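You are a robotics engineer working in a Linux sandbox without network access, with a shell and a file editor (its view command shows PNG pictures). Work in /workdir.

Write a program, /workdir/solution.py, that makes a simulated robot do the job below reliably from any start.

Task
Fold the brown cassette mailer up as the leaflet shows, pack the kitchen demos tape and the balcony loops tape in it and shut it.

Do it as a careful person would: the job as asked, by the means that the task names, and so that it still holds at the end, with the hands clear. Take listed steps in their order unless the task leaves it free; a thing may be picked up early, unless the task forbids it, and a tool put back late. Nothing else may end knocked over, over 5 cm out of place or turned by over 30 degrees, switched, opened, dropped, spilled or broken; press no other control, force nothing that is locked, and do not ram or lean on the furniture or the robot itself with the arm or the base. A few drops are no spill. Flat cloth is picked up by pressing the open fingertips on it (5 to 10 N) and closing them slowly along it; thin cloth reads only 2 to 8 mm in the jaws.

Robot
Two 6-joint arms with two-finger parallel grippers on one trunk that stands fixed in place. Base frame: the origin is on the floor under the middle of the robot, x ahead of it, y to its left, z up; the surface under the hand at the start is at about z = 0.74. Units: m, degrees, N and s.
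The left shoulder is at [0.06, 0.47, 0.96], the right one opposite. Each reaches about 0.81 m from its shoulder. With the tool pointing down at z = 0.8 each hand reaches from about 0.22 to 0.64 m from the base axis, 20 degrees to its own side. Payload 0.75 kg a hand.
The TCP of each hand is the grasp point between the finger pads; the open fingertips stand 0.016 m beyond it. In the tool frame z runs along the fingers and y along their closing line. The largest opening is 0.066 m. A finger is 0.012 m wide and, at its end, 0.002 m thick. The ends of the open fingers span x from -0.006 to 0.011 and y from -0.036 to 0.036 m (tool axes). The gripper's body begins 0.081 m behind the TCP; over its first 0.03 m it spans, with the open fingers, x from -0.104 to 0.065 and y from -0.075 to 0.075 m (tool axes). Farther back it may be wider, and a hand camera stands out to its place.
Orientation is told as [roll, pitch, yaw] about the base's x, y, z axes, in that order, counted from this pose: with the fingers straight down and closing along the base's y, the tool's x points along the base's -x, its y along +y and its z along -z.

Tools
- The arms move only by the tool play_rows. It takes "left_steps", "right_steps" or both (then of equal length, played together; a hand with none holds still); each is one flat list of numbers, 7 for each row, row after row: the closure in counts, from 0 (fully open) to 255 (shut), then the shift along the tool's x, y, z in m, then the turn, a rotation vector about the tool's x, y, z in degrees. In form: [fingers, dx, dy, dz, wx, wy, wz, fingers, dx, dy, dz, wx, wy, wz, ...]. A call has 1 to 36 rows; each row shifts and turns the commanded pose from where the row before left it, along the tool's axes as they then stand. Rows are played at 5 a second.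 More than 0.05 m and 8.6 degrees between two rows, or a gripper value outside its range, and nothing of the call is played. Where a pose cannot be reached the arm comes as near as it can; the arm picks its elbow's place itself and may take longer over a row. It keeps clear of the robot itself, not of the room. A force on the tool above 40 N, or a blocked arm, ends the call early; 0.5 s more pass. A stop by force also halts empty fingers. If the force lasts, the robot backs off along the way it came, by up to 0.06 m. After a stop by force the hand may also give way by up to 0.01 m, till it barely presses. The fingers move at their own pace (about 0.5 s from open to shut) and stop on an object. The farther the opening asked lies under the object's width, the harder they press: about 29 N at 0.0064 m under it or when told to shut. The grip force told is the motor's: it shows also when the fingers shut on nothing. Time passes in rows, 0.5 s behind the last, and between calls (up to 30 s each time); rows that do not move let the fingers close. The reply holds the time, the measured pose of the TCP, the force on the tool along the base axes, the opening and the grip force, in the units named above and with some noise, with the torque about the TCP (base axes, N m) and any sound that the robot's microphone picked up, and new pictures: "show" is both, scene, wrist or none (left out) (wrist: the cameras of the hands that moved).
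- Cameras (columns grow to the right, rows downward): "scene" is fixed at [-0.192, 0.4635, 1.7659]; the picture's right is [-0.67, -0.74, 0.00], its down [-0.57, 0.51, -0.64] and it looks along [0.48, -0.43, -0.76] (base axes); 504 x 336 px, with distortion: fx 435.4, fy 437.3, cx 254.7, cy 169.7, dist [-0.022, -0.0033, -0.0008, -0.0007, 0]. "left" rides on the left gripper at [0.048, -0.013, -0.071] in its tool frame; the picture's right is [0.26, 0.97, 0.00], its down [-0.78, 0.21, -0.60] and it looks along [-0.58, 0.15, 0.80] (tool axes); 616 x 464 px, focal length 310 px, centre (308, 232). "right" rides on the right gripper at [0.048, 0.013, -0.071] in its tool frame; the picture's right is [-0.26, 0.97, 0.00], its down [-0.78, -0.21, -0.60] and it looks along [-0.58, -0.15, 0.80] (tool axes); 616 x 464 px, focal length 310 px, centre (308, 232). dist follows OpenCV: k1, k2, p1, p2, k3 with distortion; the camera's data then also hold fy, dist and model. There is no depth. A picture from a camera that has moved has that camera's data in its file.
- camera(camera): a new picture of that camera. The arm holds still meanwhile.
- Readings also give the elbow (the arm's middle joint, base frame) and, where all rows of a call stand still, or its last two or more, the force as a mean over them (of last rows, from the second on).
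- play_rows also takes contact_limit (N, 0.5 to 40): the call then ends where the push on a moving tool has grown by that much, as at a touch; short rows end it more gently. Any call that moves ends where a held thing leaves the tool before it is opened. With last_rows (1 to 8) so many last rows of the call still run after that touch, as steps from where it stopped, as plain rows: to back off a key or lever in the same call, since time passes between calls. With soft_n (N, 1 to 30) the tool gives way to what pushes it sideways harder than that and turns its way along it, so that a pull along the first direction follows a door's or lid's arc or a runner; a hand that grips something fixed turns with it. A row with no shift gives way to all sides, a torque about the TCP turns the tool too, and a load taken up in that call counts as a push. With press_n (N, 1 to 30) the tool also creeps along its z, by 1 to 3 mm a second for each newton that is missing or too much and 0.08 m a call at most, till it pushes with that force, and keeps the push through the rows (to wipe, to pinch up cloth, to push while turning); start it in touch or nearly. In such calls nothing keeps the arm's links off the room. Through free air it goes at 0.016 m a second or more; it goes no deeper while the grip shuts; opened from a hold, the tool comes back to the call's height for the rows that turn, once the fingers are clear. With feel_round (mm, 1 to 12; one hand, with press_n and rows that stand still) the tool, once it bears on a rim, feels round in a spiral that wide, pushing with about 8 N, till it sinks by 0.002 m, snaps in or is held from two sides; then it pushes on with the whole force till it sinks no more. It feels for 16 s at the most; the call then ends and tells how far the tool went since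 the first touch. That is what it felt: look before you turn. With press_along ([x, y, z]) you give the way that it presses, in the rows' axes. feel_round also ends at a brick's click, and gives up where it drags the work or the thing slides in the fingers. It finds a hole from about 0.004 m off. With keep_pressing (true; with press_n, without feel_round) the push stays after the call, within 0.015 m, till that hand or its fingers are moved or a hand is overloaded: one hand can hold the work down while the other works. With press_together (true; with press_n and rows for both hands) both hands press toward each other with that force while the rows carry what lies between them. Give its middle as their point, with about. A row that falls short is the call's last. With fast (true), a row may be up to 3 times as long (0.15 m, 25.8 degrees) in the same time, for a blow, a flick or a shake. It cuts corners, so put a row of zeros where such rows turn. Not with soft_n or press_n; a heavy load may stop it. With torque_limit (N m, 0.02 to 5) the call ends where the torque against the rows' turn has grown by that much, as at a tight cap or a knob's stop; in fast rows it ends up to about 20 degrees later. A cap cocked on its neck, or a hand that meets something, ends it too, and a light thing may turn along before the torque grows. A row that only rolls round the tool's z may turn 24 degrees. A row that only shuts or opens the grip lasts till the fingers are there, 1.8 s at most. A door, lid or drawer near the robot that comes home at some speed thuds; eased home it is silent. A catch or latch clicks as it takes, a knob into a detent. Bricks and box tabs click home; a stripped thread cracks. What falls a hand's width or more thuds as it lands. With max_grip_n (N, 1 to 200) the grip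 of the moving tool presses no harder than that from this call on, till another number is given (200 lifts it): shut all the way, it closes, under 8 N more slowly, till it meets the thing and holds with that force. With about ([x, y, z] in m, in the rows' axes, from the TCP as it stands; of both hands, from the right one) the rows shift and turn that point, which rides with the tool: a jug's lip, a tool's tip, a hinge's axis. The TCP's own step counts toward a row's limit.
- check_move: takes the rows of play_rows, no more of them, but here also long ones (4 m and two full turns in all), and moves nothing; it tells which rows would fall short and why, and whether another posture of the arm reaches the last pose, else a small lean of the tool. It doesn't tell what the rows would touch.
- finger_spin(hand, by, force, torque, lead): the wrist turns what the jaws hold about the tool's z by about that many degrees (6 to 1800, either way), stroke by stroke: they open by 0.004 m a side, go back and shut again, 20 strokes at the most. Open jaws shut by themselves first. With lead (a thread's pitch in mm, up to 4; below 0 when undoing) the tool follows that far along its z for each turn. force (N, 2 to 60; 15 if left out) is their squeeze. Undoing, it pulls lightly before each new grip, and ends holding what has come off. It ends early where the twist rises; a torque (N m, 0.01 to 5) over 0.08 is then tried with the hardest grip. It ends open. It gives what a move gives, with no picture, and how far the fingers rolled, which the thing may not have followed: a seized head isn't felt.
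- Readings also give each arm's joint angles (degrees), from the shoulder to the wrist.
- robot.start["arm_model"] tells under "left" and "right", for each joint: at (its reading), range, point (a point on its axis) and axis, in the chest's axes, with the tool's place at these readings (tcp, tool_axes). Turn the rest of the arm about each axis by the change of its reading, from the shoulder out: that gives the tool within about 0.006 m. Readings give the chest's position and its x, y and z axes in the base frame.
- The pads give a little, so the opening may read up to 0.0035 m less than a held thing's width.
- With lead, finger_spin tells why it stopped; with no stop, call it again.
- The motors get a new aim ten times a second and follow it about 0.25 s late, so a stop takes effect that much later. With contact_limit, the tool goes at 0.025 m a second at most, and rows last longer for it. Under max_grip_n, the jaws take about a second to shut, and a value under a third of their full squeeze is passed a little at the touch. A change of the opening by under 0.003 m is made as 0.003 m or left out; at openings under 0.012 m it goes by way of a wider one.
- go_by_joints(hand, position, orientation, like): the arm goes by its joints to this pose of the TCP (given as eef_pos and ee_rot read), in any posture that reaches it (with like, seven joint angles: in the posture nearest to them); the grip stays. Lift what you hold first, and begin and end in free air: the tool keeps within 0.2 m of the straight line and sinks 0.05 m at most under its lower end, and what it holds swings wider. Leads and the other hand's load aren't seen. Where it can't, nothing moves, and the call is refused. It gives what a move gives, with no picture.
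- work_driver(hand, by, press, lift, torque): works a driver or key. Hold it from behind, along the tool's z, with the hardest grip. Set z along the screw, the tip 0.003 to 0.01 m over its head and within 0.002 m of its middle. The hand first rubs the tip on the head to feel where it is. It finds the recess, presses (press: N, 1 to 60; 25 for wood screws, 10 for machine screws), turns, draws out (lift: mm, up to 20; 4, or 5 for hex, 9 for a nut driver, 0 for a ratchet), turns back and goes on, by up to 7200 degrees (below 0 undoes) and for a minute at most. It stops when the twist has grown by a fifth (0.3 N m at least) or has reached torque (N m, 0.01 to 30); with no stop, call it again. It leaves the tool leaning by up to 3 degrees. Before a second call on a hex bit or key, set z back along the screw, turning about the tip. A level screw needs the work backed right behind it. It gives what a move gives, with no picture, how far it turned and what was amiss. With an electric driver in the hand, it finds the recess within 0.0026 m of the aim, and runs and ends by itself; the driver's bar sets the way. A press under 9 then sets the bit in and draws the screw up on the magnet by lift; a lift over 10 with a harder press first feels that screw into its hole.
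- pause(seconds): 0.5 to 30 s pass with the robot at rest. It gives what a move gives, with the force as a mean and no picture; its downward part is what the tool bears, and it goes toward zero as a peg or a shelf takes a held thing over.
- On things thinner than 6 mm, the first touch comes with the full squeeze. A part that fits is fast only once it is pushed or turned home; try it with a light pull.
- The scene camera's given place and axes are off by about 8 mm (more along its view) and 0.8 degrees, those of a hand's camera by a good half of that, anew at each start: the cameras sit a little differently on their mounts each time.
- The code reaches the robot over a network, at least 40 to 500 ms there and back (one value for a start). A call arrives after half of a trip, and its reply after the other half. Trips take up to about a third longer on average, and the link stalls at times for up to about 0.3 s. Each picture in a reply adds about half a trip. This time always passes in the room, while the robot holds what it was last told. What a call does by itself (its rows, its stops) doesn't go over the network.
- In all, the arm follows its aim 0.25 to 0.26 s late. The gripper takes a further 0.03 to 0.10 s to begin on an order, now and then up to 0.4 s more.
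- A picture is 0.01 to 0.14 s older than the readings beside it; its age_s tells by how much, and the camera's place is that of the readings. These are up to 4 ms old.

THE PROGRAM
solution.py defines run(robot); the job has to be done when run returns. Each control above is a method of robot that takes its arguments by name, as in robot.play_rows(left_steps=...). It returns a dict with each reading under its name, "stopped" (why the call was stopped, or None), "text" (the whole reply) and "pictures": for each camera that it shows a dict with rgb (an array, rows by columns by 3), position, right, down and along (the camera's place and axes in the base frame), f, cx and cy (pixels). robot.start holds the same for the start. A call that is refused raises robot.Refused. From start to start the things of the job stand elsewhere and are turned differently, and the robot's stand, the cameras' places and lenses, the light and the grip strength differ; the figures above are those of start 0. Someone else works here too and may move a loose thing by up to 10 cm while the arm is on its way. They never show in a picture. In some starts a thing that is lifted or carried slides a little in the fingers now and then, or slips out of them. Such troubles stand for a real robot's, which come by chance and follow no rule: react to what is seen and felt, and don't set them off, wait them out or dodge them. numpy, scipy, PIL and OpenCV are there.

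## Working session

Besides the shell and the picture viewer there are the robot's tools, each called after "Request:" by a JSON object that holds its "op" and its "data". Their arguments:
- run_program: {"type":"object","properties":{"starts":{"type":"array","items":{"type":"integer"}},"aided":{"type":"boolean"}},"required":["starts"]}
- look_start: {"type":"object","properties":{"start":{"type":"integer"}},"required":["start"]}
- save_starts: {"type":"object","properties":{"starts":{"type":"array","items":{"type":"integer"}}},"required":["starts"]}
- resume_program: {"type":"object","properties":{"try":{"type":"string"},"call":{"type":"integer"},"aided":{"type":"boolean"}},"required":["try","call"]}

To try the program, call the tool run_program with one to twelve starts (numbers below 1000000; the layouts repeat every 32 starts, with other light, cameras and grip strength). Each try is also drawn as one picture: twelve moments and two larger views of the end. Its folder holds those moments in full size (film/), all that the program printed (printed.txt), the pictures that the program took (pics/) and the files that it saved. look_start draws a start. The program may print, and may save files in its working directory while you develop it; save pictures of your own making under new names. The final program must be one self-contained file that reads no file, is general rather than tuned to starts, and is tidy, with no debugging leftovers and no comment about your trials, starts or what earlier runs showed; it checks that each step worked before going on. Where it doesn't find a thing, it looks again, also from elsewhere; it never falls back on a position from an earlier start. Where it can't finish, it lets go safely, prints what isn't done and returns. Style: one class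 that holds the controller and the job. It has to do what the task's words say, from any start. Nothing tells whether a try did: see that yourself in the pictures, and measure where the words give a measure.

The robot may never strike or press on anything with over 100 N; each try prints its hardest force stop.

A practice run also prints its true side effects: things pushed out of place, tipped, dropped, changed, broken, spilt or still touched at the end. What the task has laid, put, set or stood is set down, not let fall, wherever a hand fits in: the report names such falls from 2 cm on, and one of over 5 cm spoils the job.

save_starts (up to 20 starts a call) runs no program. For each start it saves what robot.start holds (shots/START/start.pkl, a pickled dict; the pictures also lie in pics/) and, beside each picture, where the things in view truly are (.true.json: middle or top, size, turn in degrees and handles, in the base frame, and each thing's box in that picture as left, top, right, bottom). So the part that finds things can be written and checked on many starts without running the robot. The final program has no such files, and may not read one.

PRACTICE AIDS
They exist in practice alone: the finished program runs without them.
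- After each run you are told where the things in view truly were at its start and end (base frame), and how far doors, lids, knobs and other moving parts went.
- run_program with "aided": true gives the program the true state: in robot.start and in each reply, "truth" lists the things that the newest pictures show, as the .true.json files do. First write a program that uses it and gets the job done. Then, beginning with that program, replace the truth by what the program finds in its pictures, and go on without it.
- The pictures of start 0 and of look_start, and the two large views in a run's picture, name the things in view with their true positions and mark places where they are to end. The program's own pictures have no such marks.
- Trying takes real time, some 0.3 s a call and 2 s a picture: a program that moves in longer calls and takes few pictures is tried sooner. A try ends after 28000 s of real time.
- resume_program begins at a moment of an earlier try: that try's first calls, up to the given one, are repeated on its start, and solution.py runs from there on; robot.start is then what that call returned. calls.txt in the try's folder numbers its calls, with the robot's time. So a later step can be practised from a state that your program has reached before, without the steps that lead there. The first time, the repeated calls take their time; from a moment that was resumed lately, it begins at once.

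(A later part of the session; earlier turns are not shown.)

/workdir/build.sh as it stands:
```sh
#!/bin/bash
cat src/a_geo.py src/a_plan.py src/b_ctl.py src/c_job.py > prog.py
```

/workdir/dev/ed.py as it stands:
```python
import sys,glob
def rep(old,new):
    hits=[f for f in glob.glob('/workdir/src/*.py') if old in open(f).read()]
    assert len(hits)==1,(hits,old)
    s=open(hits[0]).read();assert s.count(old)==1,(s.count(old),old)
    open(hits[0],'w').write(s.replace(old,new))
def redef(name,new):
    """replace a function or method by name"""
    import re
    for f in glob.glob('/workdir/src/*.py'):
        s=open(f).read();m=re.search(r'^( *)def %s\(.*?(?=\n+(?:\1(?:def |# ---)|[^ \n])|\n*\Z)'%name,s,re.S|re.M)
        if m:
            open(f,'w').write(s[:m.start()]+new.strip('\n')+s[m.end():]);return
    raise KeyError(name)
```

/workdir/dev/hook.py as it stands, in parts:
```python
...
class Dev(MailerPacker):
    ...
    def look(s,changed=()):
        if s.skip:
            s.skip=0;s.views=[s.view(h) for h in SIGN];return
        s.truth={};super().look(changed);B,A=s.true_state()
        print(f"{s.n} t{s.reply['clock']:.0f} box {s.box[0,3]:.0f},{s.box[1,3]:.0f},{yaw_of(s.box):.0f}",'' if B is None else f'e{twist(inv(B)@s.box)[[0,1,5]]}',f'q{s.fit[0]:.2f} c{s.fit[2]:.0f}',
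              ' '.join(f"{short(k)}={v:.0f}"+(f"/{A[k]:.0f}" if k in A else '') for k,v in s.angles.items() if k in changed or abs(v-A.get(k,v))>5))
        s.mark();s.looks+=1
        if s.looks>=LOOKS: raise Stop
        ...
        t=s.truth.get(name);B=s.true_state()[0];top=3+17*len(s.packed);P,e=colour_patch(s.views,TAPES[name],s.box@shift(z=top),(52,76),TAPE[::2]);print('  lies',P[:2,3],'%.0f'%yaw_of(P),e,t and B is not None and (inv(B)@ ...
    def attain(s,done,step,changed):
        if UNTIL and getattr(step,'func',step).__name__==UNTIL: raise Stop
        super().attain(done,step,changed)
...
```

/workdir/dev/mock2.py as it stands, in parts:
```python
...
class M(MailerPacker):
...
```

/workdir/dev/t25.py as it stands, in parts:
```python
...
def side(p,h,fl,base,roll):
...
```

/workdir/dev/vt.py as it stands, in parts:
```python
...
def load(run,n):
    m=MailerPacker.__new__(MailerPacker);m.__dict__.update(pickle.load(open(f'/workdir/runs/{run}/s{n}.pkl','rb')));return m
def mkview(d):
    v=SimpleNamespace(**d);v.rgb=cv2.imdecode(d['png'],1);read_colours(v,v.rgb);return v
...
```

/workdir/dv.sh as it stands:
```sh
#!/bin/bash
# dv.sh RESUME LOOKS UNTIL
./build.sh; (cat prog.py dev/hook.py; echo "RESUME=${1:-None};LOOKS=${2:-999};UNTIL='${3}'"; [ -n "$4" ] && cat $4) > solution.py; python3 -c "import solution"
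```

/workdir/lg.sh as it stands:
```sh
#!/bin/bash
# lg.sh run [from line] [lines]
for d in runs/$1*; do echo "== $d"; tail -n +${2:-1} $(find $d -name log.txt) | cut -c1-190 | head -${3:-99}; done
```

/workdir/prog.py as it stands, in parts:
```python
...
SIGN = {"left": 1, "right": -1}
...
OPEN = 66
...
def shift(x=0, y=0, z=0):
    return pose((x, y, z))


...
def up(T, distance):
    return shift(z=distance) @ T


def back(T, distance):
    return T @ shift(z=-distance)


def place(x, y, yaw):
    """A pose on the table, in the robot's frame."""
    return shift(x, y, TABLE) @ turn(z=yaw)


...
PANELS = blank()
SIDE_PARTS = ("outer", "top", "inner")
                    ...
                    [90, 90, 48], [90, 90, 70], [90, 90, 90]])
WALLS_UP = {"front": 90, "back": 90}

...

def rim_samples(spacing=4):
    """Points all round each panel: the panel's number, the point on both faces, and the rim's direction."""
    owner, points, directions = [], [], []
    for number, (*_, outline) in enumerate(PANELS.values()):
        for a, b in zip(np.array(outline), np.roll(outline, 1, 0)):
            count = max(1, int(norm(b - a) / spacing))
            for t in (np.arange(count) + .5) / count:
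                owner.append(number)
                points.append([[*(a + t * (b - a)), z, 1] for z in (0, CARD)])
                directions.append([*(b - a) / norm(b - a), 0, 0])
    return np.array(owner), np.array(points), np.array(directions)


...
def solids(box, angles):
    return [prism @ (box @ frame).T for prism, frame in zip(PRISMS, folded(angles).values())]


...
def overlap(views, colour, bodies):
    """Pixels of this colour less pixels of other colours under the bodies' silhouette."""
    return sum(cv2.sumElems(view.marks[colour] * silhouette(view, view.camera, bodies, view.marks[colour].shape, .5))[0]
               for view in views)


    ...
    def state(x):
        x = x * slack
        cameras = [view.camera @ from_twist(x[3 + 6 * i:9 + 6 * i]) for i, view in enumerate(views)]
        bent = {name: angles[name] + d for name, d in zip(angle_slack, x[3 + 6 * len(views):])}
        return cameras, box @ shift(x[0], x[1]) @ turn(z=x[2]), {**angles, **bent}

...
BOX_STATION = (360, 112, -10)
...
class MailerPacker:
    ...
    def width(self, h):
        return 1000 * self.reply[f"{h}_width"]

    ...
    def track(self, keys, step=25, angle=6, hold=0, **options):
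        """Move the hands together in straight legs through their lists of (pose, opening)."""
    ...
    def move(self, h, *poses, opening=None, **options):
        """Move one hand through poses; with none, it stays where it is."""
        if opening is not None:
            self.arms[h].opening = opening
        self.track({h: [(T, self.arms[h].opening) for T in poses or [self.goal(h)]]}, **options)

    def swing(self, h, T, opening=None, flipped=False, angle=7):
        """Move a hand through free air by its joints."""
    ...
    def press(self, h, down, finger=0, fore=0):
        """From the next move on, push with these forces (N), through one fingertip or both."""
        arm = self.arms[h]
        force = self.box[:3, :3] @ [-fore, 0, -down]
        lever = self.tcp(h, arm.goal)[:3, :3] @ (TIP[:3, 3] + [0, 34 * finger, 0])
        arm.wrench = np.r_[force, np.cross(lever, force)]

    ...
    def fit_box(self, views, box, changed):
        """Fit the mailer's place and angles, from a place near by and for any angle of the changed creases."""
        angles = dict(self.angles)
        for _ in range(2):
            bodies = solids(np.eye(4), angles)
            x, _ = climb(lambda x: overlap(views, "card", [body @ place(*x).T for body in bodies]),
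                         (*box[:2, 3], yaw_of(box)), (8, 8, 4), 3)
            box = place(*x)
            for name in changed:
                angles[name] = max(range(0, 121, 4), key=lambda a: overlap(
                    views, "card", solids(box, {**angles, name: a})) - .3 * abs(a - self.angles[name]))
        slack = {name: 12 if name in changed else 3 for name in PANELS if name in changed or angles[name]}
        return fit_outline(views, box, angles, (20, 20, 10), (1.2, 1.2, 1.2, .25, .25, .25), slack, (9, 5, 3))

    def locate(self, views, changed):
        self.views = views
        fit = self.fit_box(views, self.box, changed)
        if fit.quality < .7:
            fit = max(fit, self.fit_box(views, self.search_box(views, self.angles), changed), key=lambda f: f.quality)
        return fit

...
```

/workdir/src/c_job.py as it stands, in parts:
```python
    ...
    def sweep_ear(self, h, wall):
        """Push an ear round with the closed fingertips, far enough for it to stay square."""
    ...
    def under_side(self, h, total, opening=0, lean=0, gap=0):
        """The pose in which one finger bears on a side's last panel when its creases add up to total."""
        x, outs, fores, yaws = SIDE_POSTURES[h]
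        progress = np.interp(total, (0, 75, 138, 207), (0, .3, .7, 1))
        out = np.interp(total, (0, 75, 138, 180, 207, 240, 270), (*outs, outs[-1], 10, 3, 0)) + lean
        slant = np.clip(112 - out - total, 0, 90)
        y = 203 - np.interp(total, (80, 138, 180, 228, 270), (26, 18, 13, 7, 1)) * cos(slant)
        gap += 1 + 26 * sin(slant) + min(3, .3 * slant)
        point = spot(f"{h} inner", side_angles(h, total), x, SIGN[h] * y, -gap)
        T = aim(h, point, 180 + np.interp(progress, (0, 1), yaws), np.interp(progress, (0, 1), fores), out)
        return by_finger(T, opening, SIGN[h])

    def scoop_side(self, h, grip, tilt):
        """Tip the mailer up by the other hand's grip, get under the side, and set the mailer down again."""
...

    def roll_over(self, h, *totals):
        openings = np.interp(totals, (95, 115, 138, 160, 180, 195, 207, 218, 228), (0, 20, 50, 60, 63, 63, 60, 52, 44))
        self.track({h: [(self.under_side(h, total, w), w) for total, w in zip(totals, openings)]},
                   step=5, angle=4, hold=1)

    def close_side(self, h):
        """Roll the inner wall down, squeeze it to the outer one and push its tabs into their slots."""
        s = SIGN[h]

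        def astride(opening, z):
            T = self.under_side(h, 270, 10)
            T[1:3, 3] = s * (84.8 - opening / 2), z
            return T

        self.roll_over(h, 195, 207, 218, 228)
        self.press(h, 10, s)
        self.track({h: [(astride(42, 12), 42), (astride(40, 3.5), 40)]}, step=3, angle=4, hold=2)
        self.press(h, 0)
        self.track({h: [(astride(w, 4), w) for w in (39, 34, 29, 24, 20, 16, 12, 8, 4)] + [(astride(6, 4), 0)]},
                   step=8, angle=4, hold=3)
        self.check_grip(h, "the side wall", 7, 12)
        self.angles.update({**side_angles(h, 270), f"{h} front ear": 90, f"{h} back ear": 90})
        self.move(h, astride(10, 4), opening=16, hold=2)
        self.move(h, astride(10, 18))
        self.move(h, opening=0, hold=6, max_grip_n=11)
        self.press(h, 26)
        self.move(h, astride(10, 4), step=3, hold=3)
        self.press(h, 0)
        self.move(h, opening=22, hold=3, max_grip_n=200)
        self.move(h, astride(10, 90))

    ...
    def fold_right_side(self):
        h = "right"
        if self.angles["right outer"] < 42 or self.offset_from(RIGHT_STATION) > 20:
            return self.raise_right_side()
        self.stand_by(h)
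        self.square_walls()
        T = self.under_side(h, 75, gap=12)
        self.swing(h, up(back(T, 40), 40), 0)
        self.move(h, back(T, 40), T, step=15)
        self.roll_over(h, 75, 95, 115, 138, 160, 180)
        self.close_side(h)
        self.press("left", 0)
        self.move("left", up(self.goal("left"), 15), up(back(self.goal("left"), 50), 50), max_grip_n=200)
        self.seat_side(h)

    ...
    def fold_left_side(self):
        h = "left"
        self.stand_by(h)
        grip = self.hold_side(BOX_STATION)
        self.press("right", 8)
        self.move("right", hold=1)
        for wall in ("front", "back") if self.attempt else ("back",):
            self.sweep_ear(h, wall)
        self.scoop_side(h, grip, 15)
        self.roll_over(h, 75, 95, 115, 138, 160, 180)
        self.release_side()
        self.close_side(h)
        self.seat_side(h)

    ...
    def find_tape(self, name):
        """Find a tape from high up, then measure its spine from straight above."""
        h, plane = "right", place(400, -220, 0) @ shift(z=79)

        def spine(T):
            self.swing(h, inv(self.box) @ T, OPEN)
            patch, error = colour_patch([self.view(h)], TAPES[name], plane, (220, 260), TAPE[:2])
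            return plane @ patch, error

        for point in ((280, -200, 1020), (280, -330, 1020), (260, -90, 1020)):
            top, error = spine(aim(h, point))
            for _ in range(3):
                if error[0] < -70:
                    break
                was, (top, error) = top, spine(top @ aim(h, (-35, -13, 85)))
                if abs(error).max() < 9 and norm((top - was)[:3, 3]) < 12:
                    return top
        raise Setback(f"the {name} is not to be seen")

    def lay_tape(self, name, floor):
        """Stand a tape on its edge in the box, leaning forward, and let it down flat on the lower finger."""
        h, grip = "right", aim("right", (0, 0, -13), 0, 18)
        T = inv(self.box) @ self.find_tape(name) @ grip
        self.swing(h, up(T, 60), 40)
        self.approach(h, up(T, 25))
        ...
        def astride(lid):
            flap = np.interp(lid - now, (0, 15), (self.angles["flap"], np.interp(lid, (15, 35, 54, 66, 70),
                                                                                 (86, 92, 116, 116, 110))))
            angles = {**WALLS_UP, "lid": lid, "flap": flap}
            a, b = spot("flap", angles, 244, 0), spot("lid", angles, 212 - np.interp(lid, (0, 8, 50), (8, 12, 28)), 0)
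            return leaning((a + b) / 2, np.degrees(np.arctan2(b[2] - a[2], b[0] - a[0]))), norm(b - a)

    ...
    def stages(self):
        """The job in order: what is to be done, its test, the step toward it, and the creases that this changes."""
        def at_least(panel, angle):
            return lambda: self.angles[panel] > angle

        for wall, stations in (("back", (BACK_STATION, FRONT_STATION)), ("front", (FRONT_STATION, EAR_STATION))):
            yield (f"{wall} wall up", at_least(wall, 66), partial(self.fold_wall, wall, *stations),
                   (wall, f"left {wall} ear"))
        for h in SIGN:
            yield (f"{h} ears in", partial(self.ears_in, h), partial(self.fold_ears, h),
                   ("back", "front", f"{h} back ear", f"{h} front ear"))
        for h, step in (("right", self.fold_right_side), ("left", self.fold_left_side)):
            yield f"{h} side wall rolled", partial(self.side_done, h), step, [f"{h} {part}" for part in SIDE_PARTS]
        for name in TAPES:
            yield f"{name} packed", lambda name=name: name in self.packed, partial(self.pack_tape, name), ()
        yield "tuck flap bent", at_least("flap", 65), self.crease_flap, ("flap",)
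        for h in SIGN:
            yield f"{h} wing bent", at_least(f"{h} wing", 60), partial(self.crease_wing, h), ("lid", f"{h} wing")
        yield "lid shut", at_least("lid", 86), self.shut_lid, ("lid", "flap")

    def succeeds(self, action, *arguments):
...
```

```bash
cd /workdir; ./lg.sh 054; python3 - <<'E'
import sys;sys.path.insert(0,'dev')
from vt import *
for r,n in(('053_start7',298),('053_start7',341)):
    m=load(r,n);print({k:round(v) for k,v in m.angles.items()})
    print(pickle.load(open(f'/workdir/runs/{r}/look{n}.pkl','rb'))[4][1])
E
```

```text
== runs/054_start7
317 scoop_side w0.0 tip [ 11.1 159.2 127.9] err [ 0.6  0.6 -1.2] F [ 1. -0. -2.] [ 1.7 -3.8 -0. ] lo=9 lbe=86 ba=89 fr=91
318 swing w0.0 tip [-11.4 233.3 116.4] err [ 1.4  0.5 -0.1] F [-5. -1.  0.] [ 1.9 -4.8 -0. ] lo=9 lt=1 li=0 lfe=83 ba=89 fr=91
319 scoop_side w0.0 tip [-12.3 193.8  39. ] err [0.5 1.1 0.5] F [2. 0. 2.] [ 1.9 -4.8 -0. ] lo=9 lt=1 li=0 lbe=86 ba=89 fr=91
320 scoop_side w0.0 tip [-10.6 144.9  80.9] err [1.9 2.1 0. ] F [0. 2. 4.] [ 0.7 -3.9  1. ] lo=51 lt=12 li=11 lfe=87 ba=89 fr=90
321 roll_over w63.3 tip [-13.5  68.7  60.9] err [2.  1.8 1.8] F [2. 0. 4.] [ 0.7 -3.9  1. ] lo=90 lt=71 li=12 ba=89 fr=90
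322 release_side w63.3 tip [-14.4  67.9  60.4] err [1.1 1.1 1.3] F [1. 0. 4.] [-0.3 -4.1  1. ] lo=90 lt=72 li=11 ba=89 fr=90
323 release_side w63.3 tip [-14.9  67.9  59.9] err [0.6 1.  0.8] F [1. 0. 4.] [-0.3 -4.1  1. ] lo=90 lt=73 li=11 ba=89 fr=90
324 roll_over w44.0 tip [-10.   64.4  26.1] err [ 2.1 -1.   2.8] F [-2.  1.  4.] [-1.  -0.2 -0. ] lo=90 lt=99 li=33 ba=89 fr=90
325 close_side w40.0 tip [-13.5  70.8   2. ] err [-1.5  6.  -1.5] F [-1.  3. 12.] [-0.2  1.  -0. ] lo=90 lt=99 li=55 ba=89 fr=90
326 close_side w8.8 tip [-11.7  83.5   2.3] err [ 0.3  1.7 -1.7] F [-0.  2.  1.] [ 1.4  3.3 -0. ] lo=90 lt=76 li=104 ba=89 fr=90
327 close_side w15.8 tip [-11.4  81.3   4.1] err [0.6 1.5 0.1] F [-3.  4.  1.] [ 2.4  3.5 -0. ] lo=90 lt=79 li=100 ba=89 fr=90
328 close_side w15.8 tip [-10.6  80.9  15.6] err [ 1.4  1.1 -2.4] F [-0.  1. -3.] [ 2.4  3.5 -0. ] lo=90 lt=79 li=100 ba=89 fr=90
  329 heard click, click
329 close_side w8.5 tip [-9.9 80.2 17.8] err [ 2.1  0.4 -0.2] F [ 2. -2.  1.] [ 3.   0.5 -0. ] lo=90 lt=81 li=100 ba=89 fr=90
330 close_side w8.8 tip [-10.1  80.7   7.2] err [1.9 0.9 3.2] F [ 0.  0. 22.] [ 2.   0.3 -0. ] lo=90 lt=81 li=100 ba=89 fr=90
331 close_side w21.3 tip [-12.6  82.3   1.8] err [-0.6  2.5 -2.2] F [-3.  3.  6.] [ 2.   0.3 -0. ] lo=90 lt=81 li=98 ba=89 fr=90
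332 close_side w21.5 tip [-11.5  80.4  86.9] err [ 0.5  0.6 -3.1] F [ 1.  0. -4.] [ 2.   0.3 -0. ] lo=90 lt=81 li=98 ba=89 fr=90
345 t1056 box 357,118,-10 e[-1.9  1.4 -0.2] q0.91 c1 lo=91/90 lt=89/90 li=88/90
stopped by hook
{'base': 0, 'front': 91, 'back': 88, 'lid': 0, 'flap': 0, 'left front ear': 96, 'left back ear': 88, 'left outer': 0, 'left top': 0, 'left inner': 0, 'left wing': 0, 'right front ear': 90, 'right back ear': 90, 'right outer': 91, 'right top': 89, 'right inner': 88, 'right wing': 0}
{'left wing': 0.2, 'left back ear': 68.8, 'left front ear': 82.8, 'left top': 0.9, 'left inner': 0.1, 'left outer': 8.9, 'lid': -0.5, 'flap': -0.0, 'right wing': 0.0, 'back': 88.5, 'front': 91.0, 'right top': 90.8, 'right outer': 89.5, 'right inner': 88.5, 'right back ear': 89.4, 'right front ear': 89.5}
{'base': 0, 'front': 89, 'back': 89, 'lid': 0, 'flap': 0, 'left front ear': 96, 'left back ear': 82, 'left outer': 105, 'left top': 4, 'left inner': 9, 'left wing': 0, 'right front ear': 89, 'right back ear': 90, 'right outer': 91, 'right top': 89, 'right inner': 88, 'right wing': 0}
{'flap': -0.0, 'left wing': 0.1, 'lid': -0.2, 'right wing': 0.0, 'left inner': 70.6, 'right top': 89.8, 'left top': 46.7, 'right front ear': 89.4, 'right outer': 89.5, 'right inner': 89.5, 'left front ear': 88.2, 'left back ear': 85.1, 'left outer': 50.8, 'front': 89.9, 'right back ear': 89.4}
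```

```bash
cd /workdir && python3 - <<'E'
import sys;sys.path.insert(0,'dev')
from ed import *
rep('''def rim_samples(''','''def states(name):
    """The angles that a crease may have come to; an outer wall's crease stands for its whole side."""
    if "outer" in name:
        return [{name.replace("outer", part): a for part, a in zip(SIDE_PARTS, state)} for state in SIDE_STATES]
    return [{name: angle} for angle in range(0, 121, 4)]


def rim_samples(''')
rep('''WALLS_UP =''','''# The angles at which a side comes to rest: flat, lifted, raised, sprung back from rolling, and locked.
SIDE_STATES = [(0, 0, 0), (10, 1, 0), (30, 6, 2), (51, 30, 2), (51, 47, 30), (51, 47, 65), (90, 90, 90)]
WALLS_UP =''')
rep('''                angles[name] = max(range(0, 121, 4), key=lambda a: overlap(
                    views, "card", solids(box, {**angles, name: a})) - .3 * abs(a - self.angles[name]))
        slack = {name: 12 if name in changed else 3 for name in PANELS if name in changed or angles[name]}
''','''                angles.update(max(states(name), key=lambda state: overlap(views, "card", solids(box, angles | state))
                                  - .3 * abs(state[name] - self.angles[name])))
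        slack = {name: 3 for name in PANELS if angles[name]} | dict.fromkeys(changed, 12)
''')
rep('''step, [f"{h} {part}" for part in SIDE_PARTS]''','''step, (f"{h} outer",)''')
rep('''(80, 138, 180, 228, 270), (26, 18, 13, 7, 1))''','''(80, 138, 180, 240, 270), (26, 18, 14, 13, 1))''')
rep('''        openings = np.interp(totals, (95, 115, 138, 160, 180, 195, 207, 218, 228), (0, 20, 50, 60, 63, 63, 60, 52, 44))
''','''        openings = np.interp(totals, (95, 115, 138, 160, 180, 195, 207, 240), (0, 20, 50, 60, 62, 57, 50, 34))
''')
rep('''        self.roll_over(h, 195, 207, 218, 228)
        self.press(h, 10, s)
        self.track({h: [(astride(42, 12), 42), (astride(40, 3.5), 40)]}, step=3, angle=4, hold=2)
        self.press(h, 0)
        self.track({h: [(astride(w, 4), w) for w in (39, 34, 29, 24, 20, 16, 12, 8, 4)] + [(astride(6, 4), 0)]},
                   step=8, angle=4, hold=3)
''','''        for _ in range(3):
            self.roll_over(h, 195, 207, 218, 228, 238)
            self.press(h, 10, s)
            self.track({h: [(astride(35, 12), 35), (astride(35, 3.5), 35)]}, step=3, angle=4, hold=2)
            self.press(h, 0)
            self.track({h: [(astride(w, 4), w) for w in (34, 29, 24, 20, 16, 12, 8, 4)] + [(astride(6, 4), 0)]},
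                       step=8, angle=4, hold=3)
            if self.width(h) < 12:
                break
            self.track({h: [(astride(30, 6), 30), (astride(OPEN, 12), OPEN), (astride(OPEN, 45), OPEN),
                            (self.under_side(h, 165, OPEN, 10) @ shift(y=8 * s), OPEN)]}, step=8, angle=4)
            self.roll_over(h, 165, 180)
''')
E
./build.sh; cat > dev/u8.py <<'E'
from vt import *
import os
m=M(2);m.box=place(*BOX_STATION)
for h in SIGN:
  for t in(160,165,180,195,207,218,228,238):
    w=np.interp(t,(95, 115, 138, 160, 180, 195, 207, 240), (0, 20, 50, 60, 62, 57, 50, 34));T=m.under_side(h,t,w);print(h,t,w,(T@[0,w/2*SIGN[h],0,1])[1:3],(T@[0,-w/2*SIGN[h],0,1])[1:3])
  T=m.under_side(h, 165, OPEN, 10) @ shift(y=8 * SIGN[h]);w=66;print((T@[0,w/2*SIGN[h],0,1])[1:3],(T@[0,-w/2*SIGN[h],0,1])[1:3])
for f in sorted(glob.glob('/workdir/runs/05[2-4]*/look*.pkl')):
    box,ang,ch,seen,(B,A),_=pickle.load(open(f,'rb'))
    if not any('outer' in c for c in ch): continue
    run,n=f.split('/')[-2],f.split('look')[1][:-4]
    if not os.path.exists(f'/workdir/runs/{run}/s{n}.pkl') or int(n)>420: continue
    m=load(run,n);m.box,m.angles=box,ang;h=ch[0].split()[0]
    fit=m.locate([mkview(d) for d in seen],ch[:1]);print(run,n,'q%.2f'%fit.quality,[f"{fit.angles[k]:.0f}/{A.get(k,-99):.0f}" for k in ch])
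E
python3 dev/u8.py
```

```text
left 160 60.0 [43.1 79.3] [101.4  69.9]
left 165 60.5 [41.1 75.8] [100.   66.2]
left 180 62.0 [37.  64.3] [97.8 54. ]
left 195 57.0 [37.2 52.5] [93.2 42.8]
left 207 50.0 [39.4 43.3] [88.7 34.6]
left 218 44.666666666666664 [43.1 36. ] [87.4 30. ]
left 228 39.81818181818182 [47.6 30. ] [87.3 26.1]
left 238 34.96969696969697 [53.1 25.2] [88.  23.1]
[33.6 78.3] [95.  56.8]
right 160 60.0 [-43.1  79.2] [-100.5   65. ]
right 165 60.5 [-41.1  75.7] [-99.2  61.4]
right 180 62.0 [-37.   64.3] [-97.   49.7]
right 195 57.0 [-37.1  52.5] [-92.9  41. ]
right 207 50.0 [-39.4  43.3] [-88.7  34.6]
right 218 44.666666666666664 [-43.1  36. ] [-87.4  30. ]
right 228 39.81818181818182 [-47.6  30. ] [-87.3  26.1]
right 238 34.96969696969697 [-53.1  25.2] [-88.   23.1]
[-33.8  78.8] [-93.6  52.4]
052_start7 258 q0.86 ['51/51', '29/28', '1/1']
052_start7 291 q0.81 ['91/90', '90/91', '90/88']
052_start7 321 q0.89 ['18/-99', '4/-99', '0/-0']
052_start7 348 q0.86 ['17/-99', '4/-99', '0/0']
052_start7 378 q0.89 ['18/-99', '4/-99', '0/0']
052_start7 407 q0.86 ['17/-99', '4/-99', '0/0']
053_start23 264 q0.82 ['50/51', '30/28', '2/2']
053_start23 297 q0.85 ['91/90', '90/91', '90/88']
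053_start23 342 q0.91 ['91/90', '90/88', '90/92']
053_start29 255 q0.81 ['51/51', '30/29', '2/2']
053_start29 291 q0.82 ['91/90', '90/88', '90/91']
053_start29 334 q0.94 ['91/90', '90/88', '90/91']
053_start5 274 q0.79 ['51/51', '29/29', '1/1']
053_start5 309 q0.78 ['91/90', '90/91', '90/89']
053_start5 351 q0.87 ['90/90', '90/90', '90/89']
053_start7 264 q0.84 ['51/51', '29/28', '1/2']
053_start7 298 q0.85 ['91/90', '90/91', '90/88']
053_start7 341 q0.93 ['51/51', '50/47', '66/71']
053_start7 379 q0.90 ['51/51', '48/47', '65/70']
053_start7 417 q0.90 ['51/51', '49/47', '66/70']
054_start7 345 q0.91 ['91/90', '90/90', '90/90']
```

```bash
cd /workdir && python3 - <<'E'
import sys;sys.path.insert(0,'dev')
from ed import *
rep('''(self.under_side(h, 165, OPEN, 10) @ shift(y=8 * s), OPEN)]}''','''(shift(z=-5) @ self.under_side(h, 165, OPEN, 10) @ shift(y=8 * s), OPEN)]}''')
rep('''        T = self.under_side(h, 75, gap=12)
        self.swing(h, up(back(T, 40), 40), 0)
        self.move(h, back(T, 40), T, step=15)
        self.roll_over(h, 75,''','''        self.reach_side(h)
        self.roll_over(h, 75,''')
rep('''    def roll_over(self''','''    def reach_side(self, h):
        """Bring the closed fingers behind a side that already stands half up."""
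        T = self.under_side(h, 75, gap=12)
        self.swing(h, up(back(T, 40), 40), 0)
        self.move(h, back(T, 40), T, step=15)

    def roll_over(self''')
rep('''        for wall in ("front", "back") if self.attempt else ("back",):
            self.sweep_ear(h, wall)
        self.scoop_side(h, grip, 15)
''','''        if self.angles["left outer"] < 42:
            for wall in ("front", "back") if self.attempt else ("back",):
                self.sweep_ear(h, wall)
            self.scoop_side(h, grip, 15)
        else:
            self.reach_side(h)
''')
s=open('dev/hook.py').read()
s=s.replace('''    def attain(s,done''','''    def succeeds(s,*a):
        ok=super().succeeds(*a);s.bad=getattr(s,'bad',0)+(not ok)
        if s.bad>3 or s.attempt>5: s.look(a[1] if len(a)>1 else ());raise Stop
        return ok
    def attain(s,done''').replace("if k in changed or abs","if k in changed or 'outer' in str(changed) and k.startswith(changed[0][:4]) and k[-3:] in('top','ner') or abs")
open('dev/hook.py','w').write(s)
E
./dv.sh None 45; python3 dev/mock2.py 11 1 1 | cut -c1-200
```

```text
STAGE 1 back wall up 0
time 141.6
```

Request:
{"op": "run_program", "data": {"starts": [7,16,11,14,20], "aided": true}}

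```text
start 7: the program ran to its end; ended at 1862 s after 610 calls; force stops 0; side effects: none; picture: runs/055_start7/film.png
truly, at the start (base frame, m): brown cassette mailer middle [0.391, 0.049, 0.741], turned -68.0 degrees; kitchen demos tape middle [0.401, -0.226, 0.784], turned -93.0 degrees; brown cassette mailer inside top [0.395, 0.05, 0.743], turned -68.0 degrees; balcony loops tape middle [0.397, -0.306, 0.784], turned -93.0 degrees; brown cassette mailer left outer wall middle [0.35, 0.153, 0.741], turned to -0.0 degrees (shut 90.0, open 0.0); brown cassette mailer left front ear middle [0.279, 0.115, 0.741], turned to -0.0 degrees (shut 90.0, open 0.0); brown cassette mailer front wall middle [0.316, 0.019, 0.741], turned to 0.0 degrees (shut 90.0, open 0.0); brown cassette mailer left wall top middle [0.338, 0.183, 0.741], turned to 0.0 degrees (shut 90.0, open 0.0); brown cassette mailer left back ear middle [0.428, 0.174, 0.741], turned to 0.0 degrees (shut 90.0, open 0.0); brown cassette mailer left inner wall middle [0.326, 0.213, 0.741], turned to 0.0 degrees (shut 90.0, open 0.0); brown cassette mailer back wall middle [0.467, 0.079, 0.741], turned to -0.0 degrees (shut 90.0, open 0.0); tape stand middle [0.399, -0.266, 0.753], turned -93.0 degrees; brown cassette mailer right front ear middle [0.354, -0.076, 0.741], turned to -0.0 degrees (shut 90.0, open 0.0); brown cassette mailer right outer wall middle [0.432, -0.056, 0.741], turned to -0.0 degrees (shut 90.0, open 0.0); brown cassette mailer left lid wing middle [0.507, 0.195, 0.741], turned to 0.0 degrees (shut 90.0, open 0.0); brown cassette mailer right back ear middle [0.503, -0.018, 0.741], turned to 0.0 degrees (shut 90.0, open 0.0)
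truly, at the end (base frame, m): brown cassette mailer right wall top middle [0.362, 0.02, 0.8], turned to 89.8 degrees (shut 90.0, open 0.0); brown cassette mailer left wall top middle [0.401, 0.175, 0.8], turned to 89.7 degrees (shut 90.0, open 0.0); brown cassette mailer right lid wing middle [0.366, 0.029, 0.776], turned to 96.0 degrees (shut 90.0, open 0.0); brown cassette mailer left lid wing middle [0.399, 0.165, 0.776], turned to 94.8 degrees (shut 90.0, open 0.0); brown cassette mailer right outer wall middle [0.362, 0.016, 0.771], turned to 89.5 degrees (shut 90.0, open 0.0); brown cassette mailer left outer wall middle [0.401, 0.179, 0.771], turned to 89.5 degrees (shut 90.0, open 0.0); brown cassette mailer right inner wall middle [0.363, 0.023, 0.771], turned to 89.5 degrees (shut 90.0, open 0.0); brown cassette mailer left inner wall middle [0.4, 0.172, 0.771], turned to 89.6 degrees (shut 90.0, open 0.0); brown cassette mailer lid middle [0.382, 0.097, 0.797], turned to 91.5 degrees (shut 90.0, open 0.0); brown cassette mailer front wall middle [0.33, 0.11, 0.77], turned to 89.3 degrees (shut 90.0, open 0.0); brown cassette mailer tuck flap middle [0.333, 0.109, 0.769], turned to 88.1 degrees (shut 90.0, open 0.0); brown cassette mailer back wall middle [0.432, 0.085, 0.771], turned to 91.1 degrees (shut 90.0, open 0.0); tape stand middle [0.398, -0.268, 0.753], turned -93.0 degrees
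truly, parts that move: brown cassette mailer left outer wall turns from 90 (shut) to 0 (open) degrees: -0 at the start, -0 to 90.4 on the way, 89.5 at the end; brown cassette mailer left front ear turns from 90 (shut) to 0 (open) degrees: -0 at the start, -20.2 to 148.7 on the way, 89.4 at the end; brown cassette mailer front wall turns from 90 (shut) to 0 (open) degrees: 0 at the start, 0 to 132.4 on the way, 89.3 at the end; brown cassette mailer left wall top turns from 90 (shut) to 0 (open) degrees: 0 at the start, 0 to 98.6 on the way, 89.7 at the end; brown cassette mailer left back ear turns from 90 (shut) to 0 (open) degrees: 0 at the start, -21.5 to 141.1 on the way, 89.5 at the end; brown cassette mailer left inner wall turns from 90 (shut) to 0 (open) degrees: 0 at the start, 0 to 104.8 on the way, 89.6 at the end; brown cassette mailer back wall turns from 90 (shut) to 0 (open) degrees: -0 at the start, -0.1 to 131.4 on the way, 91.1 at the end; brown cassette mailer right front ear turns from 90 (shut) to 0 (open) degrees: -0 at the start, -0 to 142 on the way, 89.4 at the end
0 setbacks; stopped by hook

start 16: the program ran to its end; ended at 1612 s after 610 calls; force stops 0; side effects: none; picture: runs/055_start16/film.png
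truly, at the start (base frame, m): brown cassette mailer middle [0.265, 0.158, 0.742], turned -114.0 degrees; kitchen demos tape middle [0.382, -0.051, 0.785], turned -81.0 degrees; brown cassette mailer inside top [0.269, 0.156, 0.743], turned -114.0 degrees; balcony loops tape middle [0.395, -0.13, 0.784], turned -81.0 degrees; tape stand middle [0.388, -0.09, 0.754], turned -81.0 degrees; brown cassette mailer right lid wing middle [0.376, 0.007, 0.741], turned to -0.0 degrees (shut 90.0, open 0.0); brown cassette mailer right back ear middle [0.297, 0.031, 0.742], turned to 0.0 degrees (shut 90.0, open 0.0); brown cassette mailer lid middle [0.413, 0.093, 0.742], turned to -0.0 degrees (shut 90.0, open 0.0); brown cassette mailer right wall top middle [0.207, 0.025, 0.742], turned to -0.0 degrees (shut 90.0, open 0.0); brown cassette mailer right inner wall middle [0.194, -0.004, 0.742], turned to -0.0 degrees (shut 90.0, open 0.0); brown cassette mailer right outer wall middle [0.22, 0.055, 0.742], turned to 0.0 degrees (shut 90.0, open 0.0); brown cassette mailer back wall middle [0.34, 0.125, 0.742], turned to -0.0 degrees (shut 90.0, open 0.0); brown cassette mailer tuck flap middle [0.483, 0.062, 0.742], turned to 0.0 degrees (shut 90.0, open 0.0); brown cassette mailer left back ear middle [0.38, 0.22, 0.742], turned to -0.0 degrees (shut 90.0, open 0.0); brown cassette mailer left outer wall middle [0.31, 0.261, 0.742], turned to 0.0 degrees (shut 90.0, open 0.0); brown cassette mailer front wall middle [0.191, 0.19, 0.742], turned to -0.0 degrees (shut 90.0, open 0.0)
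truly, at the end (base frame, m): brown cassette mailer left wall top middle [0.394, 0.187, 0.8], turned to 89.0 degrees (shut 90.0, open 0.0); brown cassette mailer right wall top middle [0.362, 0.029, 0.8], turned to 89.1 degrees (shut 90.0, open 0.0); brown cassette mailer left lid wing middle [0.393, 0.176, 0.776], turned to 96.3 degrees (shut 90.0, open 0.0); brown cassette mailer left outer wall middle [0.394, 0.19, 0.771], turned to 89.5 degrees (shut 90.0, open 0.0); brown cassette mailer left inner wall middle [0.393, 0.183, 0.771], turned to 90.3 degrees (shut 90.0, open 0.0); brown cassette mailer right lid wing middle [0.365, 0.039, 0.776], turned to 96.0 degrees (shut 90.0, open 0.0); brown cassette mailer right outer wall middle [0.362, 0.026, 0.771], turned to 89.5 degrees (shut 90.0, open 0.0); brown cassette mailer right inner wall middle [0.363, 0.033, 0.771], turned to 90.2 degrees (shut 90.0, open 0.0); brown cassette mailer lid middle [0.378, 0.108, 0.797], turned to 91.5 degrees (shut 90.0, open 0.0); brown cassette mailer front wall middle [0.326, 0.119, 0.77], turned to 89.3 degrees (shut 90.0, open 0.0); brown cassette mailer tuck flap middle [0.329, 0.118, 0.769], turned to 88.1 degrees (shut 90.0, open 0.0); tape stand middle [0.388, -0.092, 0.753], turned -81.0 degrees; brown cassette mailer back wall middle [0.429, 0.098, 0.771], turned to 91.1 degrees (shut 90.0, open 0.0); mailer leaflet middle [0.699, 0.198, 0.873], turned -96.0 degrees; blue synth plug middle [0.52, -0.255, 0.747], turned -90.0 degrees; blue synth plug middle [0.52, -0.281, 0.747], turned -90.0 degrees
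truly, parts that move: brown cassette mailer right lid wing turns from 90 (shut) to 0 (open) degrees: -0 at the start, -0 to 160.3 on the way, 96 at the end; brown cassette mailer right back ear turns from 90 (shut) to 0 (open) degrees: 0 at the start, -8.5 to 131.6 on the way, 89.5 at the end; brown cassette mailer lid turns from 90 (shut) to 0 (open) degrees: -0 at the start, -4 to 91.5 on the way, 91.5 at the end; brown cassette mailer right wall top turns from 90 (shut) to 0 (open) degrees: -0 at the start, -0 to 97.3 on the way, 89.1 at the end; brown cassette mailer right inner wall turns from 90 (shut) to 0 (open) degrees: -0 at the start, -0 to 110 on the way, 90.2 at the end; brown cassette mailer right outer wall turns from 90 (shut) to 0 (open) degrees: 0 at the start, 0 to 90.5 on the way, 89.5 at the end; brown cassette mailer back wall turns from 90 (shut) to 0 (open) degrees: -0 at the start, -0.1 to 132.8 on the way, 91.1 at the end; brown cassette mailer tuck flap turns from 90 (shut) to 0 (open) degrees: 0 at the start, 0 to 131.2 on the way, 88.1 at the end
0 setbacks; stopped by hook

start 11: the program ran to its end; ended at 1668 s after 609 calls; force stops 0; side effects: none; picture: runs/055_start11/film.png
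truly, at the start (base frame, m): brown cassette mailer middle [0.369, 0.19, 0.741], turned -56.0 degrees; kitchen demos tape middle [0.341, -0.12, 0.784], turned -80.0 degrees; brown cassette mailer inside top [0.372, 0.192, 0.743], turned -56.0 degrees; balcony loops tape middle [0.355, -0.198, 0.784], turned -80.0 degrees; tape stand middle [0.348, -0.159, 0.753], turned -80.0 degrees; brown cassette mailer back wall middle [0.436, 0.236, 0.741], turned to -0.0 degrees (shut 90.0, open 0.0); brown cassette mailer front wall middle [0.302, 0.144, 0.741], turned to 0.0 degrees (shut 90.0, open 0.0); brown cassette mailer right outer wall middle [0.432, 0.097, 0.741], turned to -0.0 degrees (shut 90.0, open 0.0); brown cassette mailer left outer wall middle [0.306, 0.283, 0.741], turned to -0.0 degrees (shut 90.0, open 0.0); brown cassette mailer right back ear middle [0.493, 0.15, 0.741], turned to 0.0 degrees (shut 90.0, open 0.0); brown cassette mailer right front ear middle [0.36, 0.06, 0.741], turned to -0.0 degrees (shut 90.0, open 0.0); brown cassette mailer left back ear middle [0.377, 0.32, 0.741], turned to 0.0 degrees (shut 90.0, open 0.0); brown cassette mailer left front ear middle [0.245, 0.23, 0.741], turned to -0.0 degrees (shut 90.0, open 0.0); brown cassette mailer right wall top middle [0.45, 0.07, 0.741], turned to 0.0 degrees (shut 90.0, open 0.0); brown cassette mailer left wall top middle [0.288, 0.31, 0.741], turned to 0.0 degrees (shut 90.0, open 0.0); brown cassette mailer lid middle [0.502, 0.281, 0.741], turned to -0.0 degrees (shut 90.0, open 0.0)
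truly, at the end (base frame, m): brown cassette mailer left wall top middle [0.394, 0.18, 0.8], turned to 87.6 degrees (shut 90.0, open 0.0); brown cassette mailer right wall top middle [0.366, 0.022, 0.8], turned to 88.3 degrees (shut 90.0, open 0.0); brown cassette mailer left lid wing middle [0.393, 0.17, 0.776], turned to 94.4 degrees (shut 90.0, open 0.0); brown cassette mailer right lid wing middle [0.369, 0.033, 0.776], turned to 98.5 degrees (shut 90.0, open 0.0); brown cassette mailer right outer wall middle [0.365, 0.019, 0.771], turned to 89.5 degrees (shut 90.0, open 0.0); brown cassette mailer left outer wall middle [0.395, 0.183, 0.771], turned to 89.5 degrees (shut 90.0, open 0.0); brown cassette mailer left inner wall middle [0.394, 0.176, 0.771], turned to 91.7 degrees (shut 90.0, open 0.0); brown cassette mailer right inner wall middle [0.367, 0.026, 0.771], turned to 91.0 degrees (shut 90.0, open 0.0); brown cassette mailer lid middle [0.381, 0.101, 0.797], turned to 91.5 degrees (shut 90.0, open 0.0); brown cassette mailer front wall middle [0.328, 0.11, 0.77], turned to 89.3 degrees (shut 90.0, open 0.0); brown cassette mailer tuck flap middle [0.331, 0.11, 0.769], turned to 88.1 degrees (shut 90.0, open 0.0); tape stand middle [0.348, -0.162, 0.753], turned -80.0 degrees; brown cassette mailer back wall middle [0.431, 0.092, 0.771], turned to 91.1 degrees (shut 90.0, open 0.0); mailer leaflet middle [0.732, 0.143, 0.873], turned -97.0 degrees; blue synth plug middle [0.52, -0.305, 0.747], turned -90.0 degrees; blue synth plug middle [0.52, -0.331, 0.747], turned -90.0 degrees
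truly, parts that move: brown cassette mailer back wall turns from 90 (shut) to 0 (open) degrees: -0 at the start, -0.1 to 132.5 on the way, 91.1 at the end; brown cassette mailer front wall turns from 90 (shut) to 0 (open) degrees: 0 at the start, 0 to 133.4 on the way, 89.3 at the end; brown cassette mailer right outer wall turns from 90 (shut) to 0 (open) degrees: -0 at the start, -0.4 to 90.5 on the way, 89.5 at the end; brown cassette mailer left outer wall turns from 90 (shut) to 0 (open) degrees: -0 at the start, -0 to 90.4 on the way, 89.5 at the end; brown cassette mailer right back ear turns from 90 (shut) to 0 (open) degrees: 0 at the start, -5.2 to 134.9 on the way, 89.5 at the end; brown cassette mailer right front ear turns from 90 (shut) to 0 (open) degrees: -0 at the start, -0 to 146.6 on the way, 89.4 at the end; brown cassette mailer left back ear turns from 90 (shut) to 0 (open) degrees: 0 at the start, -21.9 to 140.6 on the way, 89.5 at the end; brown cassette mailer left front ear turns from 90 (shut) to 0 (open) degrees: -0 at the start, -21.1 to 149.2 on the way, 89.4 at the end
0 setbacks; stopped by hook

start 14: the program ran to its end; ended at 1759 s after 614 calls; force stops 0; side effects: none; picture: runs/055_start14/film.png
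truly, at the start (base frame, m): brown cassette mailer middle [0.309, 0.098, 0.742], turned -114.0 degrees; kitchen demos tape middle [0.387, -0.113, 0.785], turned -97.0 degrees; brown cassette mailer inside top [0.313, 0.096, 0.743], turned -114.0 degrees; balcony loops tape middle [0.377, -0.193, 0.784], turned -97.0 degrees; tape stand middle [0.382, -0.153, 0.754], turned -97.0 degrees; brown cassette mailer right lid wing middle [0.418, -0.054, 0.742], turned to -0.1 degrees (shut 90.0, open 0.0); brown cassette mailer right back ear middle [0.34, -0.029, 0.742], turned to -0.0 degrees (shut 90.0, open 0.0); brown cassette mailer right inner wall middle [0.236, -0.063, 0.742], turned to 0.0 degrees (shut 90.0, open 0.0); brown cassette mailer right wall top middle [0.25, -0.034, 0.742], turned to 0.0 degrees (shut 90.0, open 0.0); brown cassette mailer right outer wall middle [0.263, -0.005, 0.742], turned to 0.0 degrees (shut 90.0, open 0.0); brown cassette mailer lid middle [0.456, 0.031, 0.742], turned to -0.1 degrees (shut 90.0, open 0.0); brown cassette mailer tuck flap middle [0.526, 0.0, 0.742], turned to 0.0 degrees (shut 90.0, open 0.0); brown cassette mailer back wall middle [0.383, 0.064, 0.742], turned to 0.0 degrees (shut 90.0, open 0.0); brown cassette mailer left outer wall middle [0.355, 0.2, 0.742], turned to -0.0 degrees (shut 90.0, open 0.0); brown cassette mailer left front ear middle [0.278, 0.224, 0.742], turned to 0.0 degrees (shut 90.0, open 0.0); brown cassette mailer left wall top middle [0.369, 0.23, 0.742], turned to -0.0 degrees (shut 90.0, open 0.0)
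truly, at the end (base frame, m): brown cassette mailer left wall top middle [0.416, 0.177, 0.8], turned to 89.3 degrees (shut 90.0, open 0.0); brown cassette mailer right wall top middle [0.393, 0.019, 0.8], turned to 88.9 degrees (shut 90.0, open 0.0); brown cassette mailer left lid wing middle [0.416, 0.166, 0.776], turned to 97.8 degrees (shut 90.0, open 0.0); brown cassette mailer left outer wall middle [0.417, 0.181, 0.771], turned to 89.5 degrees (shut 90.0, open 0.0); brown cassette mailer left inner wall middle [0.416, 0.174, 0.771], turned to 90.0 degrees (shut 90.0, open 0.0); brown cassette mailer right lid wing middle [0.396, 0.029, 0.776], turned to 97.7 degrees (shut 90.0, open 0.0); brown cassette mailer right outer wall middle [0.393, 0.015, 0.771], turned to 89.5 degrees (shut 90.0, open 0.0); brown cassette mailer right inner wall middle [0.394, 0.022, 0.771], turned to 90.4 degrees (shut 90.0, open 0.0); brown cassette mailer lid middle [0.405, 0.098, 0.797], turned to 91.5 degrees (shut 90.0, open 0.0); brown cassette mailer front wall middle [0.352, 0.106, 0.77], turned to 89.3 degrees (shut 90.0, open 0.0); brown cassette mailer tuck flap middle [0.355, 0.105, 0.769], turned to 88.1 degrees (shut 90.0, open 0.0); brown cassette mailer back wall middle [0.456, 0.091, 0.771], turned to 91.1 degrees (shut 90.0, open 0.0); tape stand middle [0.38, -0.153, 0.753], turned -95.0 degrees; mailer leaflet middle [0.77, 0.139, 0.873], turned -98.0 degrees
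truly, parts that move: brown cassette mailer right lid wing turns from 90 (shut) to 0 (open) degrees: -0.1 at the start, -0.1 to 163 on the way, 97.7 at the end; brown cassette mailer right back ear turns from 90 (shut) to 0 (open) degrees: -0 at the start, -6.3 to 132.8 on the way, 89.5 at the end; brown cassette mailer right inner wall turns from 90 (shut) to 0 (open) degrees: 0 at the start, 0 to 109.3 on the way, 90.4 at the end; brown cassette mailer right wall top turns from 90 (shut) to 0 (open) degrees: 0 at the start, 0 to 98.9 on the way, 88.9 at the end; brown cassette mailer right outer wall turns from 90 (shut) to 0 (open) degrees: 0 at the start, -0.1 to 90.5 on the way, 89.5 at the end; brown cassette mailer lid turns from 90 (shut) to 0 (open) degrees: -0.1 at the start, -3.9 to 91.5 on the way, 91.5 at the end; brown cassette mailer tuck flap turns from 90 (shut) to 0 (open) degrees: 0 at the start, 0 to 131.3 on the way, 88.1 at the end; brown cassette mailer back wall turns from 90 (shut) to 0 (open) degrees: 0 at the start, -0.1 to 132.6 on the way, 91.1 at the end
0 setbacks; stopped by hook

start 20: the program ran to its end; ended at 1662 s after 601 calls; force stops 0; side effects: none; picture: runs/055_start20/film.png
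truly, at the start (base frame, m): brown cassette mailer middle [0.36, -0.019, 0.741], turned -93.0 degrees; kitchen demos tape middle [0.441, -0.266, 0.784], turned -83.0 degrees; brown cassette mailer inside top [0.364, -0.019, 0.743], turned -93.0 degrees; balcony loops tape middle [0.45, -0.345, 0.784], turned -83.0 degrees; tape stand middle [0.446, -0.305, 0.753], turned -83.0 degrees; brown cassette mailer right inner wall middle [0.352, -0.195, 0.741], turned to 0.0 degrees (shut 90.0, open 0.0); brown cassette mailer right wall top middle [0.354, -0.164, 0.741], turned to 0.0 degrees (shut 90.0, open 0.0); brown cassette mailer left front ear middle [0.285, 0.088, 0.741], turned to -0.0 degrees (shut 90.0, open 0.0); brown cassette mailer front wall middle [0.279, -0.015, 0.741], turned to 0.0 degrees (shut 90.0, open 0.0); brown cassette mailer right outer wall middle [0.355, -0.131, 0.741], turned to -0.0 degrees (shut 90.0, open 0.0); brown cassette mailer left outer wall middle [0.366, 0.093, 0.741], turned to -0.0 degrees (shut 90.0, open 0.0); brown cassette mailer left wall top middle [0.367, 0.126, 0.741], turned to 0.0 degrees (shut 90.0, open 0.0); brown cassette mailer right back ear middle [0.436, -0.126, 0.741], turned to 0.0 degrees (shut 90.0, open 0.0); brown cassette mailer right front ear middle [0.276, -0.118, 0.741], turned to -0.0 degrees (shut 90.0, open 0.0); brown cassette mailer left inner wall middle [0.369, 0.157, 0.741], turned to 0.0 degrees (shut 90.0, open 0.0); brown cassette mailer left back ear middle [0.445, 0.08, 0.741], turned to 0.0 degrees (shut 90.0, open 0.0)
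truly, at the end (base frame, m): brown cassette mailer left wall top middle [0.412, 0.185, 0.8], turned to 87.8 degrees (shut 90.0, open 0.0); brown cassette mailer right wall top middle [0.383, 0.028, 0.8], turned to 88.5 degrees (shut 90.0, open 0.0); brown cassette mailer left lid wing middle [0.411, 0.175, 0.776], turned to 95.3 degrees (shut 90.0, open 0.0); brown cassette mailer left outer wall middle [0.413, 0.189, 0.771], turned to 89.5 degrees (shut 90.0, open 0.0); brown cassette mailer left inner wall middle [0.411, 0.182, 0.771], turned to 91.5 degrees (shut 90.0, open 0.0); brown cassette mailer right lid wing middle [0.386, 0.038, 0.776], turned to 97.0 degrees (shut 90.0, open 0.0); brown cassette mailer right outer wall middle [0.382, 0.024, 0.771], turned to 89.5 degrees (shut 90.0, open 0.0); brown cassette mailer right inner wall middle [0.384, 0.031, 0.771], turned to 90.8 degrees (shut 90.0, open 0.0); brown cassette mailer lid middle [0.398, 0.106, 0.797], turned to 91.5 degrees (shut 90.0, open 0.0); brown cassette mailer front wall middle [0.346, 0.116, 0.77], turned to 89.3 degrees (shut 90.0, open 0.0); brown cassette mailer tuck flap middle [0.349, 0.116, 0.769], turned to 88.1 degrees (shut 90.0, open 0.0); brown cassette mailer back wall middle [0.449, 0.097, 0.771], turned to 91.1 degrees (shut 90.0, open 0.0); tape stand middle [0.446, -0.305, 0.753], turned -83.0 degrees
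truly, parts that move: brown cassette mailer right inner wall turns from 90 (shut) to 0 (open) degrees: 0 at the start, 0 to 110.6 on the way, 90.8 at the end; brown cassette mailer right wall top turns from 90 (shut) to 0 (open) degrees: 0 at the start, 0 to 99.5 on the way, 88.5 at the end; brown cassette mailer left front ear turns from 90 (shut) to 0 (open) degrees: -0 at the start, -20 to 155.8 on the way, 89.4 at the end; brown cassette mailer front wall turns from 90 (shut) to 0 (open) degrees: 0 at the start, 0 to 132.4 on the way, 89.3 at the end; brown cassette mailer right outer wall turns from 90 (shut) to 0 (open) degrees: -0 at the start, -0 to 90.4 on the way, 89.5 at the end; brown cassette mailer left outer wall turns from 90 (shut) to 0 (open) degrees: -0 at the start, -0 to 90.4 on the way, 89.5 at the end; brown cassette mailer left wall top turns from 90 (shut) to 0 (open) degrees: 0 at the start, 0 to 98.9 on the way, 87.8 at the end; brown cassette mailer right back ear turns from 90 (shut) to 0 (open) degrees: 0 at the start, -6.5 to 131.9 on the way, 89.5 at the end
0 setbacks; stopped by hook
```

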